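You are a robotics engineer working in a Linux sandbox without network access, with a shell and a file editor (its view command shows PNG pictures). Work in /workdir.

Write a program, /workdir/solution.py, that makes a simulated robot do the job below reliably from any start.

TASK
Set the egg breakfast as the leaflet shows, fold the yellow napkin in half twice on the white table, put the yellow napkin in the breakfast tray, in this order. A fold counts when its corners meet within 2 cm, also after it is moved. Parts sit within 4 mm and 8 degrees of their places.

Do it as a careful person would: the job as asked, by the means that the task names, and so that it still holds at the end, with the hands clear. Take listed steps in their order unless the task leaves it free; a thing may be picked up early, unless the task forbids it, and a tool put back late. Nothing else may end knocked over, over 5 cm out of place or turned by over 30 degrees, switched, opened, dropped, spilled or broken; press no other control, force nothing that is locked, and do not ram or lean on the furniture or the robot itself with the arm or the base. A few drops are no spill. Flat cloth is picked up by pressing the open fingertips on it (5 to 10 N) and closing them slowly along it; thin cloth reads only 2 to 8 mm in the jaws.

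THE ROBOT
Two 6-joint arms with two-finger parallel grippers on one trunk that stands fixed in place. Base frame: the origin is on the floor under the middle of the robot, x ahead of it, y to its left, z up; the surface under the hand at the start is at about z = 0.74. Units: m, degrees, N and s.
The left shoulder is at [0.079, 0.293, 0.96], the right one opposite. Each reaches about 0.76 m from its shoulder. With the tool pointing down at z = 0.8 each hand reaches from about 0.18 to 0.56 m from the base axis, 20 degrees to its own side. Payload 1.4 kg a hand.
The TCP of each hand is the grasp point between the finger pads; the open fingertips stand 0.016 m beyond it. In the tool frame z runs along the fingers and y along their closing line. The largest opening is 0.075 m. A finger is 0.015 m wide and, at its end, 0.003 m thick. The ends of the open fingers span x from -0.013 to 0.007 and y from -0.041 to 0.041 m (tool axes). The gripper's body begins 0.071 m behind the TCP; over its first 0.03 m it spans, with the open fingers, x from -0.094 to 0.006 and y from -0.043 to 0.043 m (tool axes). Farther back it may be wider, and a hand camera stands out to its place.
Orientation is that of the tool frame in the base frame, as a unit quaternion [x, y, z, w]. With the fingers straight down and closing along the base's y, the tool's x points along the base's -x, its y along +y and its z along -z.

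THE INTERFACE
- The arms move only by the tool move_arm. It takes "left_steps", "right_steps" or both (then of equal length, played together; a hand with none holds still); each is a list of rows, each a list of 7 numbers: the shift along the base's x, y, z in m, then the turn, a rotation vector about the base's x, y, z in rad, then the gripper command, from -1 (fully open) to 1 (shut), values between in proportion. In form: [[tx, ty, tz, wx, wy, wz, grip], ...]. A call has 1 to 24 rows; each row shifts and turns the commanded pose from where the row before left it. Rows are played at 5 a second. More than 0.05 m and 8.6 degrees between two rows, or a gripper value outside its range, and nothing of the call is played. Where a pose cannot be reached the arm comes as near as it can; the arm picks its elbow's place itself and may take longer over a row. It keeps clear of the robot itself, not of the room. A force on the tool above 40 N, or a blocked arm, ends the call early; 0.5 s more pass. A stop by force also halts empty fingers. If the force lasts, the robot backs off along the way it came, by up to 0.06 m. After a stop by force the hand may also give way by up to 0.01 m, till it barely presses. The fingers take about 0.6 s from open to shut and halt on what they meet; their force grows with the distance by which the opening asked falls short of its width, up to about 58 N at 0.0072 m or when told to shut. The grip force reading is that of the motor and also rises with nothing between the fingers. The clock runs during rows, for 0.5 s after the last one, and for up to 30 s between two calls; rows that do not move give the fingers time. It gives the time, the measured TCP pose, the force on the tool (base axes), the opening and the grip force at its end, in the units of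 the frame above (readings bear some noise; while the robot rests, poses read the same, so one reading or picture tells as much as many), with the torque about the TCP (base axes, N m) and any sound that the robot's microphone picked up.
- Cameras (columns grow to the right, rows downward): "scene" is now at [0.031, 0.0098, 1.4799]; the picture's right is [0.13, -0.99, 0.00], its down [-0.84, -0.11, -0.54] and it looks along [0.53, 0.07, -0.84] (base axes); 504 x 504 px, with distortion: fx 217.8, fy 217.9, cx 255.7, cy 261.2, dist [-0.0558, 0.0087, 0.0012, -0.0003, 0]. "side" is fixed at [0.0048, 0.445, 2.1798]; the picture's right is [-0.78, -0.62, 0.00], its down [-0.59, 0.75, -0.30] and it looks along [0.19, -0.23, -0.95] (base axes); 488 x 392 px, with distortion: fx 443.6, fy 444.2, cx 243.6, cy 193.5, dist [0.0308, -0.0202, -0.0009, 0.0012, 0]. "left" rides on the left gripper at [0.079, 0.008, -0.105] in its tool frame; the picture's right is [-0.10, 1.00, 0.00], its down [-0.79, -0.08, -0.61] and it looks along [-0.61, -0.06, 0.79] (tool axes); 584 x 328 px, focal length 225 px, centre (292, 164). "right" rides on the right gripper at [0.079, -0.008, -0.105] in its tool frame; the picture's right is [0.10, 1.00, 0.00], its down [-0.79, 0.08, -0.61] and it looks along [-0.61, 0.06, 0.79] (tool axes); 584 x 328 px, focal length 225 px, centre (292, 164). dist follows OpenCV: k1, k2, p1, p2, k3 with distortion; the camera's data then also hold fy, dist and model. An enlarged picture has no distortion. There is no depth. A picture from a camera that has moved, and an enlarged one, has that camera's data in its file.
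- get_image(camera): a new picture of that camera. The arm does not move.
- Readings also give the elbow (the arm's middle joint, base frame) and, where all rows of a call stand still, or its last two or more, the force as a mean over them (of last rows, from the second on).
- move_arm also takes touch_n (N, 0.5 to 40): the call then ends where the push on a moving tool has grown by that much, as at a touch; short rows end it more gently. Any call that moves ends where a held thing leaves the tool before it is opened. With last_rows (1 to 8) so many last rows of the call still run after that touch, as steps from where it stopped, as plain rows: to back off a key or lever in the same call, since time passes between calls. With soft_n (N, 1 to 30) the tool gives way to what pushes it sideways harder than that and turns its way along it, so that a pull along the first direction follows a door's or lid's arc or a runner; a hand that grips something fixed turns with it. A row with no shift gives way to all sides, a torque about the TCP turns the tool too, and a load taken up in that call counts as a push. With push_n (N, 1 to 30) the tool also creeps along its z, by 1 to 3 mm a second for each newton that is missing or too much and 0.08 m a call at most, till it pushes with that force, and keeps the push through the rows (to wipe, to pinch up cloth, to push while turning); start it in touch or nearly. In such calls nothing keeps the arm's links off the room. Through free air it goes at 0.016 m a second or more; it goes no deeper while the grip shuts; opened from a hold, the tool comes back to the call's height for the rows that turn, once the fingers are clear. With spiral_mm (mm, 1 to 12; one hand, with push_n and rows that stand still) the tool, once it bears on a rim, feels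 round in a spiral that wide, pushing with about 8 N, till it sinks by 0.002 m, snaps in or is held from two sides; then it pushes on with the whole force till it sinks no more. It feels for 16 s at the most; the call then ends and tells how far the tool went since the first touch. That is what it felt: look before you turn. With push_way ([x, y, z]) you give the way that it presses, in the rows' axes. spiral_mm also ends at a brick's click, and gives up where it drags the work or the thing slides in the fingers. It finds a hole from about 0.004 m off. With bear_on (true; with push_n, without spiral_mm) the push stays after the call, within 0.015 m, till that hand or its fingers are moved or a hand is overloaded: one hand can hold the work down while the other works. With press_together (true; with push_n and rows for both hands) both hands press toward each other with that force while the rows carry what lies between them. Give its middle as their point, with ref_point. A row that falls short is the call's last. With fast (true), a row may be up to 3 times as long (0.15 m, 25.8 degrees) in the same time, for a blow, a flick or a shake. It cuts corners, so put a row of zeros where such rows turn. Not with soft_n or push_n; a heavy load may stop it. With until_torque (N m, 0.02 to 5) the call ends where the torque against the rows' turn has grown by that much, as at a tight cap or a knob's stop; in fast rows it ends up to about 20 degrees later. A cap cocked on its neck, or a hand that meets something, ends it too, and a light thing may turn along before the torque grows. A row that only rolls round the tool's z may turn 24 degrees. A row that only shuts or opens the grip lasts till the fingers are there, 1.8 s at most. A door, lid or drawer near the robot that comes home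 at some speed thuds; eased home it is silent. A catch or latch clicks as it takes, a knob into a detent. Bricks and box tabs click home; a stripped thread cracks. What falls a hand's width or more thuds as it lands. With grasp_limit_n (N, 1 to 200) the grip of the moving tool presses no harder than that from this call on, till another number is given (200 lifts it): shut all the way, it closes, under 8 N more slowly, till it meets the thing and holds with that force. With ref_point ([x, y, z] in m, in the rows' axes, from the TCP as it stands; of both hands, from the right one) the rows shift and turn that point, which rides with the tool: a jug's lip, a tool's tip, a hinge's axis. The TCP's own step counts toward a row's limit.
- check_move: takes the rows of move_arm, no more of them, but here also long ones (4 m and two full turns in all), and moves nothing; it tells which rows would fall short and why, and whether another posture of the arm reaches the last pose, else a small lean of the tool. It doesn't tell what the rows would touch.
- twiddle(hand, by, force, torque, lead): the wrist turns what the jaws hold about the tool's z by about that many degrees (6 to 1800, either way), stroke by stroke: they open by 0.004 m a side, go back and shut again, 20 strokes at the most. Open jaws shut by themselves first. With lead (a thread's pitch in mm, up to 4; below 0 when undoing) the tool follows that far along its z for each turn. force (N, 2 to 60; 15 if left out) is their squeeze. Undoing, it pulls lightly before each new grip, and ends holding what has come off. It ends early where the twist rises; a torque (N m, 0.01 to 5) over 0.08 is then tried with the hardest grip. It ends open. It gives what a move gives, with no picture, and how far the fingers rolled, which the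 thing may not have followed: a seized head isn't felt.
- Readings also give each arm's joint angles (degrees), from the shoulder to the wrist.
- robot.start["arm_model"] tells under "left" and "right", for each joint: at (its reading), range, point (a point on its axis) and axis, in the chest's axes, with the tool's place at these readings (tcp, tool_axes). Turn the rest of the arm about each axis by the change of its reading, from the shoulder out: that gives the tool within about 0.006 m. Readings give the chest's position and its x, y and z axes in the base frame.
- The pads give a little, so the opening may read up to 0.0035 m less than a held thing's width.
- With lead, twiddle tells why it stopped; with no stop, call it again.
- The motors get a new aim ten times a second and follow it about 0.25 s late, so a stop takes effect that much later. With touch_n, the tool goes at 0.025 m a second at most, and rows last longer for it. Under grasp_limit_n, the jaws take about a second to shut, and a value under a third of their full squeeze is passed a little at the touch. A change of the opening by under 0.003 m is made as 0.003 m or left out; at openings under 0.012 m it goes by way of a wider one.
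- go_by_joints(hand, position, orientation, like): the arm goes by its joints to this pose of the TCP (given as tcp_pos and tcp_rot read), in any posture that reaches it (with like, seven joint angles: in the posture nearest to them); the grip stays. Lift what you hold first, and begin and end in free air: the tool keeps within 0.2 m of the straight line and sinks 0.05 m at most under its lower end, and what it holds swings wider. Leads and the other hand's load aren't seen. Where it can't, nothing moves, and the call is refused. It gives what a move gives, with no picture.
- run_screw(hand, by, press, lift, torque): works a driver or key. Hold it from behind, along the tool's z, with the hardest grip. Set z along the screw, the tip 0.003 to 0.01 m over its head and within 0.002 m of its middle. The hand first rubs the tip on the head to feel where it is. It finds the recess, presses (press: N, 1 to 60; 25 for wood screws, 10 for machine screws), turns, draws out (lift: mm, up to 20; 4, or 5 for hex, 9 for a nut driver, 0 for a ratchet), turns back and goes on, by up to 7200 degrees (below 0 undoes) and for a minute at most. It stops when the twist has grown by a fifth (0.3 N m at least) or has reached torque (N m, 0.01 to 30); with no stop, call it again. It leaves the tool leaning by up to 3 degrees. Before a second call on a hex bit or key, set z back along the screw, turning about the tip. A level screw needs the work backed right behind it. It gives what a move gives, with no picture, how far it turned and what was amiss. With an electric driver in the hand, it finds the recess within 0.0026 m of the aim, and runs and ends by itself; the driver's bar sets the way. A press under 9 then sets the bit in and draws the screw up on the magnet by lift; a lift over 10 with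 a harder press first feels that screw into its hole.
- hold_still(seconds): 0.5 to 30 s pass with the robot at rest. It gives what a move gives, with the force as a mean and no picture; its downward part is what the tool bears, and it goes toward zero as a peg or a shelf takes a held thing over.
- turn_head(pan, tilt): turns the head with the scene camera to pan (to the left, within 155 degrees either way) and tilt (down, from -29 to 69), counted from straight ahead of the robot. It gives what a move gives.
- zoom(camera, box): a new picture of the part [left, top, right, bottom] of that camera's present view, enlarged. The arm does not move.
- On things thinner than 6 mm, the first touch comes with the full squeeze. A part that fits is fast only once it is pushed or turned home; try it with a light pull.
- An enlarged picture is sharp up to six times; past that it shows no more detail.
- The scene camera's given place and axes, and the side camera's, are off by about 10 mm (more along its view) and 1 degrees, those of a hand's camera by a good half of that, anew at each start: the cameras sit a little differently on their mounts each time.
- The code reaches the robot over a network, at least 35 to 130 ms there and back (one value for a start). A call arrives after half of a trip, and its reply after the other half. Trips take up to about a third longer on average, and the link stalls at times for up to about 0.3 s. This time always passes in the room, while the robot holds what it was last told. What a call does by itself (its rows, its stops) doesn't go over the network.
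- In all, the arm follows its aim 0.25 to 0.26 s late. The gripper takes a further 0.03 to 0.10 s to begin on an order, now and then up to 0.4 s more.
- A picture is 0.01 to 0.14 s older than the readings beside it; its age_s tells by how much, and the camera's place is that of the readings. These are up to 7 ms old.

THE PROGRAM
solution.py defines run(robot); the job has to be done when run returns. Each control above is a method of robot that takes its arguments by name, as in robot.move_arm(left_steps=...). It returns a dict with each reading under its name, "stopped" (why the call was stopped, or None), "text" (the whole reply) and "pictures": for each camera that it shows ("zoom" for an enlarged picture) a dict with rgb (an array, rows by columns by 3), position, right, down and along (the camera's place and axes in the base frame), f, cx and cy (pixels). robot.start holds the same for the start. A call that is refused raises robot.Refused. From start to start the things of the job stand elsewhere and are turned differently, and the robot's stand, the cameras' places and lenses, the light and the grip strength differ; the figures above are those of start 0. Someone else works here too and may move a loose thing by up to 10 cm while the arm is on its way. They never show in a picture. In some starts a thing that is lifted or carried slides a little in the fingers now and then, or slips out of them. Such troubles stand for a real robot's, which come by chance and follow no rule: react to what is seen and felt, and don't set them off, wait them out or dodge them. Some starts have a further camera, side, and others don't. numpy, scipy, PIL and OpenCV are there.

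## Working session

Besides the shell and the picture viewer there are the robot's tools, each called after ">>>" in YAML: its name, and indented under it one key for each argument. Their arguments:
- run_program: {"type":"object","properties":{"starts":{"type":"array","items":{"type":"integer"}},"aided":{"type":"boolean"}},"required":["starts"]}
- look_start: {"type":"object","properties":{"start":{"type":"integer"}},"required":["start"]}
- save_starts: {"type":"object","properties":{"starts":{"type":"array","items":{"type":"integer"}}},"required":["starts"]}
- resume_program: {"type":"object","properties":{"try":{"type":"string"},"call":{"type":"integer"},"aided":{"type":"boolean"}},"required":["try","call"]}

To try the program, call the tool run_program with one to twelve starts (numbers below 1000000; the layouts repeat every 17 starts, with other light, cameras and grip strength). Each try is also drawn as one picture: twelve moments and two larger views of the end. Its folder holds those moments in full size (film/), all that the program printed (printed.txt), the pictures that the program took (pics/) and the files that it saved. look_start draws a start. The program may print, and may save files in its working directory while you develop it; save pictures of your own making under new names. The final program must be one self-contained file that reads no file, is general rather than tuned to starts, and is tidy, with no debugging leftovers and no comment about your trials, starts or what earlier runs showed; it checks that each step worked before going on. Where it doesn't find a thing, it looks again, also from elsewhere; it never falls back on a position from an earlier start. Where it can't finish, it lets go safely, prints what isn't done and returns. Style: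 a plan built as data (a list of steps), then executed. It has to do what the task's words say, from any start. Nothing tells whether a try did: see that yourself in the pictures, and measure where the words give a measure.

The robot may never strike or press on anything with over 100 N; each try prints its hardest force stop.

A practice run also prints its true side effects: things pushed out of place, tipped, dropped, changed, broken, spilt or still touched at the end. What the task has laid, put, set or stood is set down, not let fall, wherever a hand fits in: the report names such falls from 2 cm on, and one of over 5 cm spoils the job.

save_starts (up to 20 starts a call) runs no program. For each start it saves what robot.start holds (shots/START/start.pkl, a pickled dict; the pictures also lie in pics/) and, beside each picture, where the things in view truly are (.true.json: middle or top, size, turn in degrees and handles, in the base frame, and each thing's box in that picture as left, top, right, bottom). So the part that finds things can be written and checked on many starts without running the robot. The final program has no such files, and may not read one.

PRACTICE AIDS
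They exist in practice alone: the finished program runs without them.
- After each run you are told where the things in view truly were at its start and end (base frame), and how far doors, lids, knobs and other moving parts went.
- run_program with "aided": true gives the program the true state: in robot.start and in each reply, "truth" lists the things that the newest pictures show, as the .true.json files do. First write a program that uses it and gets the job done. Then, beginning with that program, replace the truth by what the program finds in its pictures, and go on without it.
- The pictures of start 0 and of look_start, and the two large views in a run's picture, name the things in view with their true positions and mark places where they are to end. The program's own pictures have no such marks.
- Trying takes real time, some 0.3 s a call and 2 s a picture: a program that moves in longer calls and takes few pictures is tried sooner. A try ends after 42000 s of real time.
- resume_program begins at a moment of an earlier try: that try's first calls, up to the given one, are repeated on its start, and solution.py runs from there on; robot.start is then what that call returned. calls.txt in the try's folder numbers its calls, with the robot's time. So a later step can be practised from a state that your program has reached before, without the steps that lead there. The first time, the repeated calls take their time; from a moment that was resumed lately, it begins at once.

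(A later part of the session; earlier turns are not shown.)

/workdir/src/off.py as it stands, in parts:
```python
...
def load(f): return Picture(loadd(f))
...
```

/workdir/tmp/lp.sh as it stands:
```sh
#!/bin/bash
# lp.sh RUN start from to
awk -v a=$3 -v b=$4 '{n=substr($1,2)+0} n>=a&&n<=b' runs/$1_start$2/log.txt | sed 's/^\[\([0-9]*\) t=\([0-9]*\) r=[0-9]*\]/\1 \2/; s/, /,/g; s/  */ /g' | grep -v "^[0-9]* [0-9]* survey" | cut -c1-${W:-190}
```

```bash
cd /workdir && python3 - <<'P'
import pickle,numpy as np
L=pickle.load(open('runs/025_start69/log.pkl','rb'))
for i in range(60,72):
    n,k,r=L[i]; print(i,n,[x for x in r if x not in('pictures',)][:30] if i in(60,61,62) else '',r.get('t'),r.get('right_tcp_pos'),r.get('right_tcp_rot'),[ (np.round(p['position'],4),p.get('age_s')) for p in r.get('pictures',{}).values()])
P
cat src/off.py; W=200 tmp/lp.sh 025 70 0 1000 | tail -32
```

```text
60 move_arm ['stopped', 't', 'left_tcp_pos', 'left_tcp_rot', 'left_wrist_force', 'left_torque', 'left_finger_gap', 'left_gripper_force', 'left_joint angles', 'left_elbow', 'right_tcp_pos', 'right_tcp_rot', 'right_wrist_force', 'right_torque', 'right_finger_gap', 'right_gripper_force', 'right_joint angles', 'right_elbow', "right joints allow a turn about the tool's z of", 'chest position', 'chest axes', 'head pan, tilt', 'truth', 'text'] 122.9 [0.5541, -0.1267, 0.8527] [-0.192, 0.939, 0.076, 0.276] []
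61 zoom ['stopped', '2.35 times; it has an f, cx and cy of its own', 'truth', 'text'] None None None [(array([ 0.4457, -0.1848,  0.8954]), 0.044)]
62 move_arm ['stopped', 't', 'left_tcp_pos', 'left_tcp_rot', 'left_wrist_force', 'left_torque', 'left_finger_gap', 'left_gripper_force', 'left_joint angles', 'left_elbow', 'right_tcp_pos', 'right_tcp_rot', 'right_wrist_force', 'right_torque', 'right_finger_gap', 'right_gripper_force', 'right_joint angles', 'right_elbow', "right joints allow a turn about the tool's z of", 'chest position', 'chest axes', 'head pan, tilt', 'truth', 'text'] 125.5 [0.5542, -0.1271, 0.8692] [-0.192, 0.939, 0.076, 0.274] []
63 move_arm  127.2 [0.5707, -0.2242, 0.8778] [-0.102, 0.956, 0.037, 0.272] []
64 move_arm  128.5 [0.5684, -0.224, 0.8444] [-0.098, 0.958, 0.038, 0.268] []
65 zoom  None None None [(array([ 0.4519, -0.2577,  0.8912]), 0.053)]
66 move_arm  132.9 [0.5754, -0.2195, 0.7964] [-0.04, 0.962, 0.023, 0.267] []
67 zoom  None None None [(array([ 0.4555, -0.2386,  0.8437]), 0.039)]
68 move_arm  134.2 [0.5811, -0.2184, 0.7895] [-0.042, 0.961, 0.024, 0.271] []
69 zoom  None None None [(array([ 0.4613, -0.2382,  0.8363]), 0.021)]
70 move_arm  135.9 [0.5813, -0.2184, 0.7894] [-0.042, 0.961, 0.024, 0.271] []
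71 move_arm  141.1 [0.5718, -0.0089, 0.8203] [-0.292, 0.919, 0.094, 0.248] []
# offline helpers
import glob, json, pickle, sys, time
exec(''.join(open(f).read() for f in sorted(glob.glob('/workdir/src/p[0-9]*.py'))))
np.set_printoptions(precision=2,suppress=True,linewidth=220,legacy='1.25')
def loadd(f):
    d=json.load(open(f.replace('.png','.json'))); d['rgb']=cv2.imread(f)[...,::-1].copy(); return d
def load(f): return Picture(loadd(f))
def draw(p,P,col=(255,0,255),k=1,im=None):
    im=cv2.resize(p.rgb,None,fx=k,fy=k,interpolation=cv2.INTER_CUBIC) if im is None else im
    P=P[p.depth(P)>0.01]
    for u in (p.project(P)+.5)*k-.5:
        if 0<=u[0]<im.shape[1]-2 and 0<=u[1]<im.shape[0]-2: x,y=int(u[0]+.5),int(u[1]+.5); im[y:y+2,x:x+2]=col
    return im
def overlay(p,shape,T,col=(255,0,255),k=1,im=None):
    return draw(p,apply(T,np.vstack([e for e,_ in shape.edges(apply(inv(T),p.eye),p.f)])[:,:3]),col,k,im)
def grid(ims,cols,f='tmp/m.png',scale=1):
    h=max(i.shape[0] for i in ims); w=max(i.shape[1] for i in ims); rows=-(-len(ims)//cols)
    M=np.zeros((rows*h,cols*w,3),np.uint8)
    for k,i in enumerate(ims): M[k//cols*h:k//cols*h+i.shape[0],k%cols*w:k%cols*w+i.shape[1]]=i
    cv2.imwrite(f,cv2.resize(M,None,fx=scale,fy=scale,interpolation=cv2.INTER_AREA)[...,::-1])
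class Replay:
    """Plays back a run's replies."""
    class Refused(Exception): pass
    class End(BaseException): pass
    def __init__(s,d,strict=False):
        s.d=d; s.log=pickle.load(open(d+'/log.pkl','rb')); s.k=0; s.strict=strict
        files=sorted(glob.glob(d+'/pics/*.png')); nums=sorted({int(f.split('/')[-1].split('_')[0]) for f in files})
        ks=[k for k,l in enumerate(s.log) if l[2].get('pictures')]
        s.num=dict(zip(ks,nums)) if len(ks)==len(nums) else dict(zip(ks[::-1],nums[::-1])); s.start=s.reply(0)
    def reply(s,k):
        r=dict(s.log[k][2]); r['pictures']={c:dict(v,rgb=cv2.imread(f'{s.d}/pics/{s.num[k]:03d}_{c}.png')[...,::-1].copy()) for c,v in r.get('pictures',{}).items()}
        return r
    def __getattr__(s,name):
        def call(**k):
            s.k+=1
            if s.k>=len(s.log) or s.log[s.k][0]!=name: raise Replay.End(f'replay ends at {s.k}: {name}')
            return s.reply(s.k)
        return call
def mkpic(o):
    c=o['cam']; p=Picture(dict(rgb=o['rgb'],position=c[:3,3],right=c[:3,0],down=c[:3,1],along=c[:3,2],f=o['f'],cx=o['c'][0]+.5,cy=o['c'][1]+.5)); p.blocked=o['blocked']; return p
def dots(p,shape,T,k,col=(0,255,255),im=None):
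    im=cv2.resize(p.rgb,None,fx=k,fy=k,interpolation=cv2.INTER_CUBIC) if im is None else im
    P=apply(T,np.vstack([e for e,_ in shape.edges(apply(inv(T),p.eye),p.f)])[:,:3]); u=p.project(P); u=u[p.shows(u)&(p.depth(P)>.01)]
    for x,y in ((u+.5)*k-.5+.5).astype(int): im[y,x]=col
    return im
def measure(p,T,edges,det,width=1.5):
    """measured offsets along normals, for shape fitting"""
    P=apply(T,edges[:,:3]); u=p.project(P); seen=p.shows(u)&(p.depth(P)>.02)
    E=Edges(p,T,edges,det,int(2.5*width+2))
    if not E.count: return None
    off=np.zeros(E.count)
    for _ in range(4):
        w=E.strength*np.exp(-.5*((E.offsets-off[:,None])/width)**2); tot=w.sum(1); off=w@E.offsets/(tot+1e-12)
    return seen,E.pixels+off[:,None]*E.normal,E.normal,E.share*tot/(tot+1)/(1+(off/width)**2)
def shapefit(views,model,th,sd,widths=(3,2,1.5,1.2,1.2),psd=(.02,.05)):
    """views: list of [pictures, T]; model(th,eye,ref)->list of (edges,detector) with a fixed count for given ref"""
    th=np.array(th,float); th0=th.copy(); sd=np.array(sd,float); n=len(th)
    for width in widths:
        N=np.diag(1/sd**2); g=(th0-th)/sd**2; keep=[]; ss=sw=0
        for v in views:
            pics,T=v[:2]; Js=[];rs=[];ws=[]; piv=T[:3,3]
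            for p in pics:
                eye=apply(inv(T),p.eye); base=model(th,eye,th); pert=[model(th+1e-2*e,eye,th) for e in np.eye(n)]
                for k,(ed,det) in enumerate(base):
                    if len(ed)==0: continue
                    m=measure(p,T,ed,det,width)
                    if m is None: continue
                    seen,u,nn,w=m; f=lambda P:((p.project(P[seen])-u)*nn).sum(1); P=apply(T,ed[:,:3]); r=f(P)
                    J=[(f(apply(nudge(1e-5*e,piv),P))-r)/1e-5 for e in np.eye(6)]+[(f(apply(T,q[k][0][:,:3]))-r)/1e-2 for q in pert]
                    Js.append(np.array(J).T); rs.append(r); ws.append(w)
            if not Js: continue
            J=np.vstack(Js); r=np.concatenate(rs); w=np.concatenate(ws)/.5**2; ss+=(w*r*r).sum(); sw+=w.sum()
            A=J.T@(J*w[:,None]); b=-J.T@(w*r); A[:6,:6]+=np.linalg.inv(v[2] if len(v)>2 else spread(*psd))
            Ai=np.linalg.inv(A[:6,:6]); N+=A[6:,6:]-A[6:,:6]@Ai@A[:6,6:]; g+=b[6:]-A[6:,:6]@Ai@b[:6]; keep.append((v,Ai,A[:6,6:],b[:6]))
        d=np.linalg.solve(N,g); th+=d
        for v,Ai,B,b in keep: v[1]=nudge(Ai@(b-B@d),v[1][:3,3])@v[1]
    print('rms px',round(np.sqrt(ss/sw),3),'\n th',th,'\n sd',np.sqrt(np.diag(np.linalg.inv(N))))
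    return th
256 408 follow [0.88] err[1.6,-2.2,-0.4] tilt 0/0 tool[0.1,-1.1,11.1]
257 410 picked gap 9.2 tilt 1 q [-11,32,118,32,2,-99] place q [20,68,48,53,-1,-78] 
259 415 sight [0.68] T0.62 err[-2.6,0.9,-4.1] tilt 12/12 off[2.4,2.6,25.4] 0.8d held[-0.2,0.3,12.2] F[-9.3,-4.7,0.4] true[0.3,1.7,29.5]
261 416 sight [0.89] T0.61 err[-2.2,0.2,-5.0] tilt 11/12 off[-1.3,-1.9,5.5] 0.7d held[-0.0,0.4,12.3] F[8.4,4.2,-1.5] true[3.9,-1.8,10.5]
263 418 sight [0.94] T0.59 err[-2.4,0.7,-5.6] tilt 11/12 off[-3.9,-1.6,3.9] 0.9d held[0.2,0.3,12.5] F[-5.7,-2.7,-1.3] true[3.6,-4.7,9.5]
265 419 sight [0.84] T0.62 err[-2.5,0.9,-5.5] tilt 11/12 off[1.3,0.5,12.0] 0.6d held[0.2,0.4,12.9] F[5.0,2.3,1.1] true[2.2,0.5,17.5]
267 420 sight [0.93] T0.57 err[-2.5,1.1,-5.1] tilt 11/12 off[-4.5,-0.5,6.4] 0.9d held[0.4,0.4,12.9] F[8.4,3.3,-1.4] true[2.4,-5.6,11.5]
269 422 sight [0.88] T0.65 err[-2.0,0.8,-5.9] tilt 11/12 off[-1.7,0.9,10.6] 0.4d held[0.4,0.3,13.2] F[-3.1,0.4,1.9] true[0.8,-2.4,16.5]
271 423 sight [0.85] T0.61 err[-2.7,0.9,-6.1] tilt 11/12 off[-1.7,-0.3,9.4] 0.3d held[0.4,0.3,13.5] F[2.5,1.7,0.4] true[2.8,-2.6,15.5]
272 425 done lower
273 425 sight [0.95] T0.60 err[-2.6,0.5,-5.9] tilt 11/13 off[0.9,-0.5,4.6] 0.1d held[0.5,0.4,13.2] F[-4.6,-0.6,2.0] true[3.2,0.3,10.5]
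275 427 sight [0.89] T0.62 err[-2.0,0.2,-6.4] tilt 11/12 off[-1.3,-1.1,10.1] 0.2d held[0.5,0.4,13.5] F[5.7,2.0,-3.4] true[2.9,-1.6,16.5]
277 428 sight [0.92] T0.66 err[-2.1,0.3,-6.1] tilt 11/12 off[-1.3,-0.9,9.4] 0.1d held[0.5,0.4,13.5] F[4.7,2.1,-0.4] true[2.9,-1.6,15.5]
279 429 sight [0.92] T0.66 err[-2.8,0.6,-6.7] tilt 11/12 off[-1.1,-1.3,8.8] 0.3d held[0.5,0.3,13.6] F[3.1,0.3,0.9] true[3.9,-1.8,15.5]
281 431 sight [0.93] T0.66 err[-2.6,1.1,-7.1] tilt 11/12 off[-1.5,0.6,8.4] 0.3d held[0.5,0.2,13.7] F[-0.2,-0.2,-0.1] true[1.8,-2.5,15.5]
283 432 sight [0.92] T0.65 err[-2.7,1.0,-7.2] tilt 11/12 off[-1.6,0.7,8.3] 0.3d held[0.6,0.2,13.7] F[-0.3,0.8,0.0] true[1.8,-2.5,15.5]
285 433 sight [0.92] T0.60 err[-2.5,1.0,-6.6] tilt 11/12 off[-2.6,-0.5,6.9] 0.1d held[0.6,0.2,13.7] F[8.6,4.0,0.0] true[2.7,-3.6,13.5]
287 434 sight [0.95] T0.61 err[-2.2,0.9,-6.8] tilt 10/12 off[-3.6,-2.8,6.7] 0.3d held[0.6,0.1,13.6] F[-5.9,-1.5,-1.0] true[4.5,-4.9,13.5]
288 436 done lower
289 436 sight [0.95] T0.68 err[-2.0,0.9,-7.1] tilt 10/12 off[-1.6,1.0,4.4] 0.2d held[0.6,0.2,13.6] F[-7.8,-3.7,0.0] true[0.8,-2.4,11.5]
291 438 sight [0.84] T0.63 err[-2.0,0.6,-6.4] tilt 10/12 off[-4.9,2.0,14.1] 0.4d held[0.5,0.2,13.7] F[7.3,1.7,-2.8] true[-0.5,-5.2,20.5]
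293 439 sight [0.81] T0.63 err[-2.4,0.7,-7.2] tilt 10/12 off[-1.8,0.3,16.3] 0.3d held[0.5,0.2,13.8] F[-11.8,-3.0,0.6] true[1.8,-2.5,23.5]
295 441 sight [0.89] T0.67 err[-2.7,1.2,-6.1] tilt 11/13 off[2.6,-0.3,11.4] 0.2d held[0.5,0.3,13.6] F[-2.8,0.1,1.1] true[3.3,1.3,17.5]
297 442 sight [0.96] T0.68 err[-2.1,0.7,-6.0] tilt 10/12 off[-4.8,-2.9,2.5] 0.5d held[0.6,0.1,13.5] F[9.9,2.3,-0.7] true[4.4,-5.9,8.5]
299 443 sight [0.91] T0.68 err[-2.3,1.2,-6.5] tilt 10/12 off[-2.3,2.4,10.0] 0.2d held[0.6,0.1,13.6] F[-9.4,-3.0,0.3] true[-0.3,-3.3,16.5]
301 445 sight [0.86] T0.67 err[-2.5,0.7,-6.7] tilt 10/12 off[-0.9,0.5,9.8] 0.2d held[0.5,0.1,13.8] F[-3.2,-0.8,2.2] true[1.9,-1.5,16.5]
302 447 done lower
303 447 sight [0.95] T0.67 err[-1.7,0.9,-6.2] tilt 10/12 off[-3.6,-1.2,2.3] 0.1d held[0.6,0.1,13.5] F[-6.2,-1.0,1.6] true[2.6,-4.6,8.5]
306 451 check [0.29] T0.70 err[-3.3,-1.3,-2.5] tilt 0/90 
306 451 TROUBLE place the wooden egg spoon has not stayed where it was put
306 451 done give_up
306 451 RESULT wooden egg spoon False [3.3,1.3,2.5] 90 -1 tray [0.51,-0.159]
```

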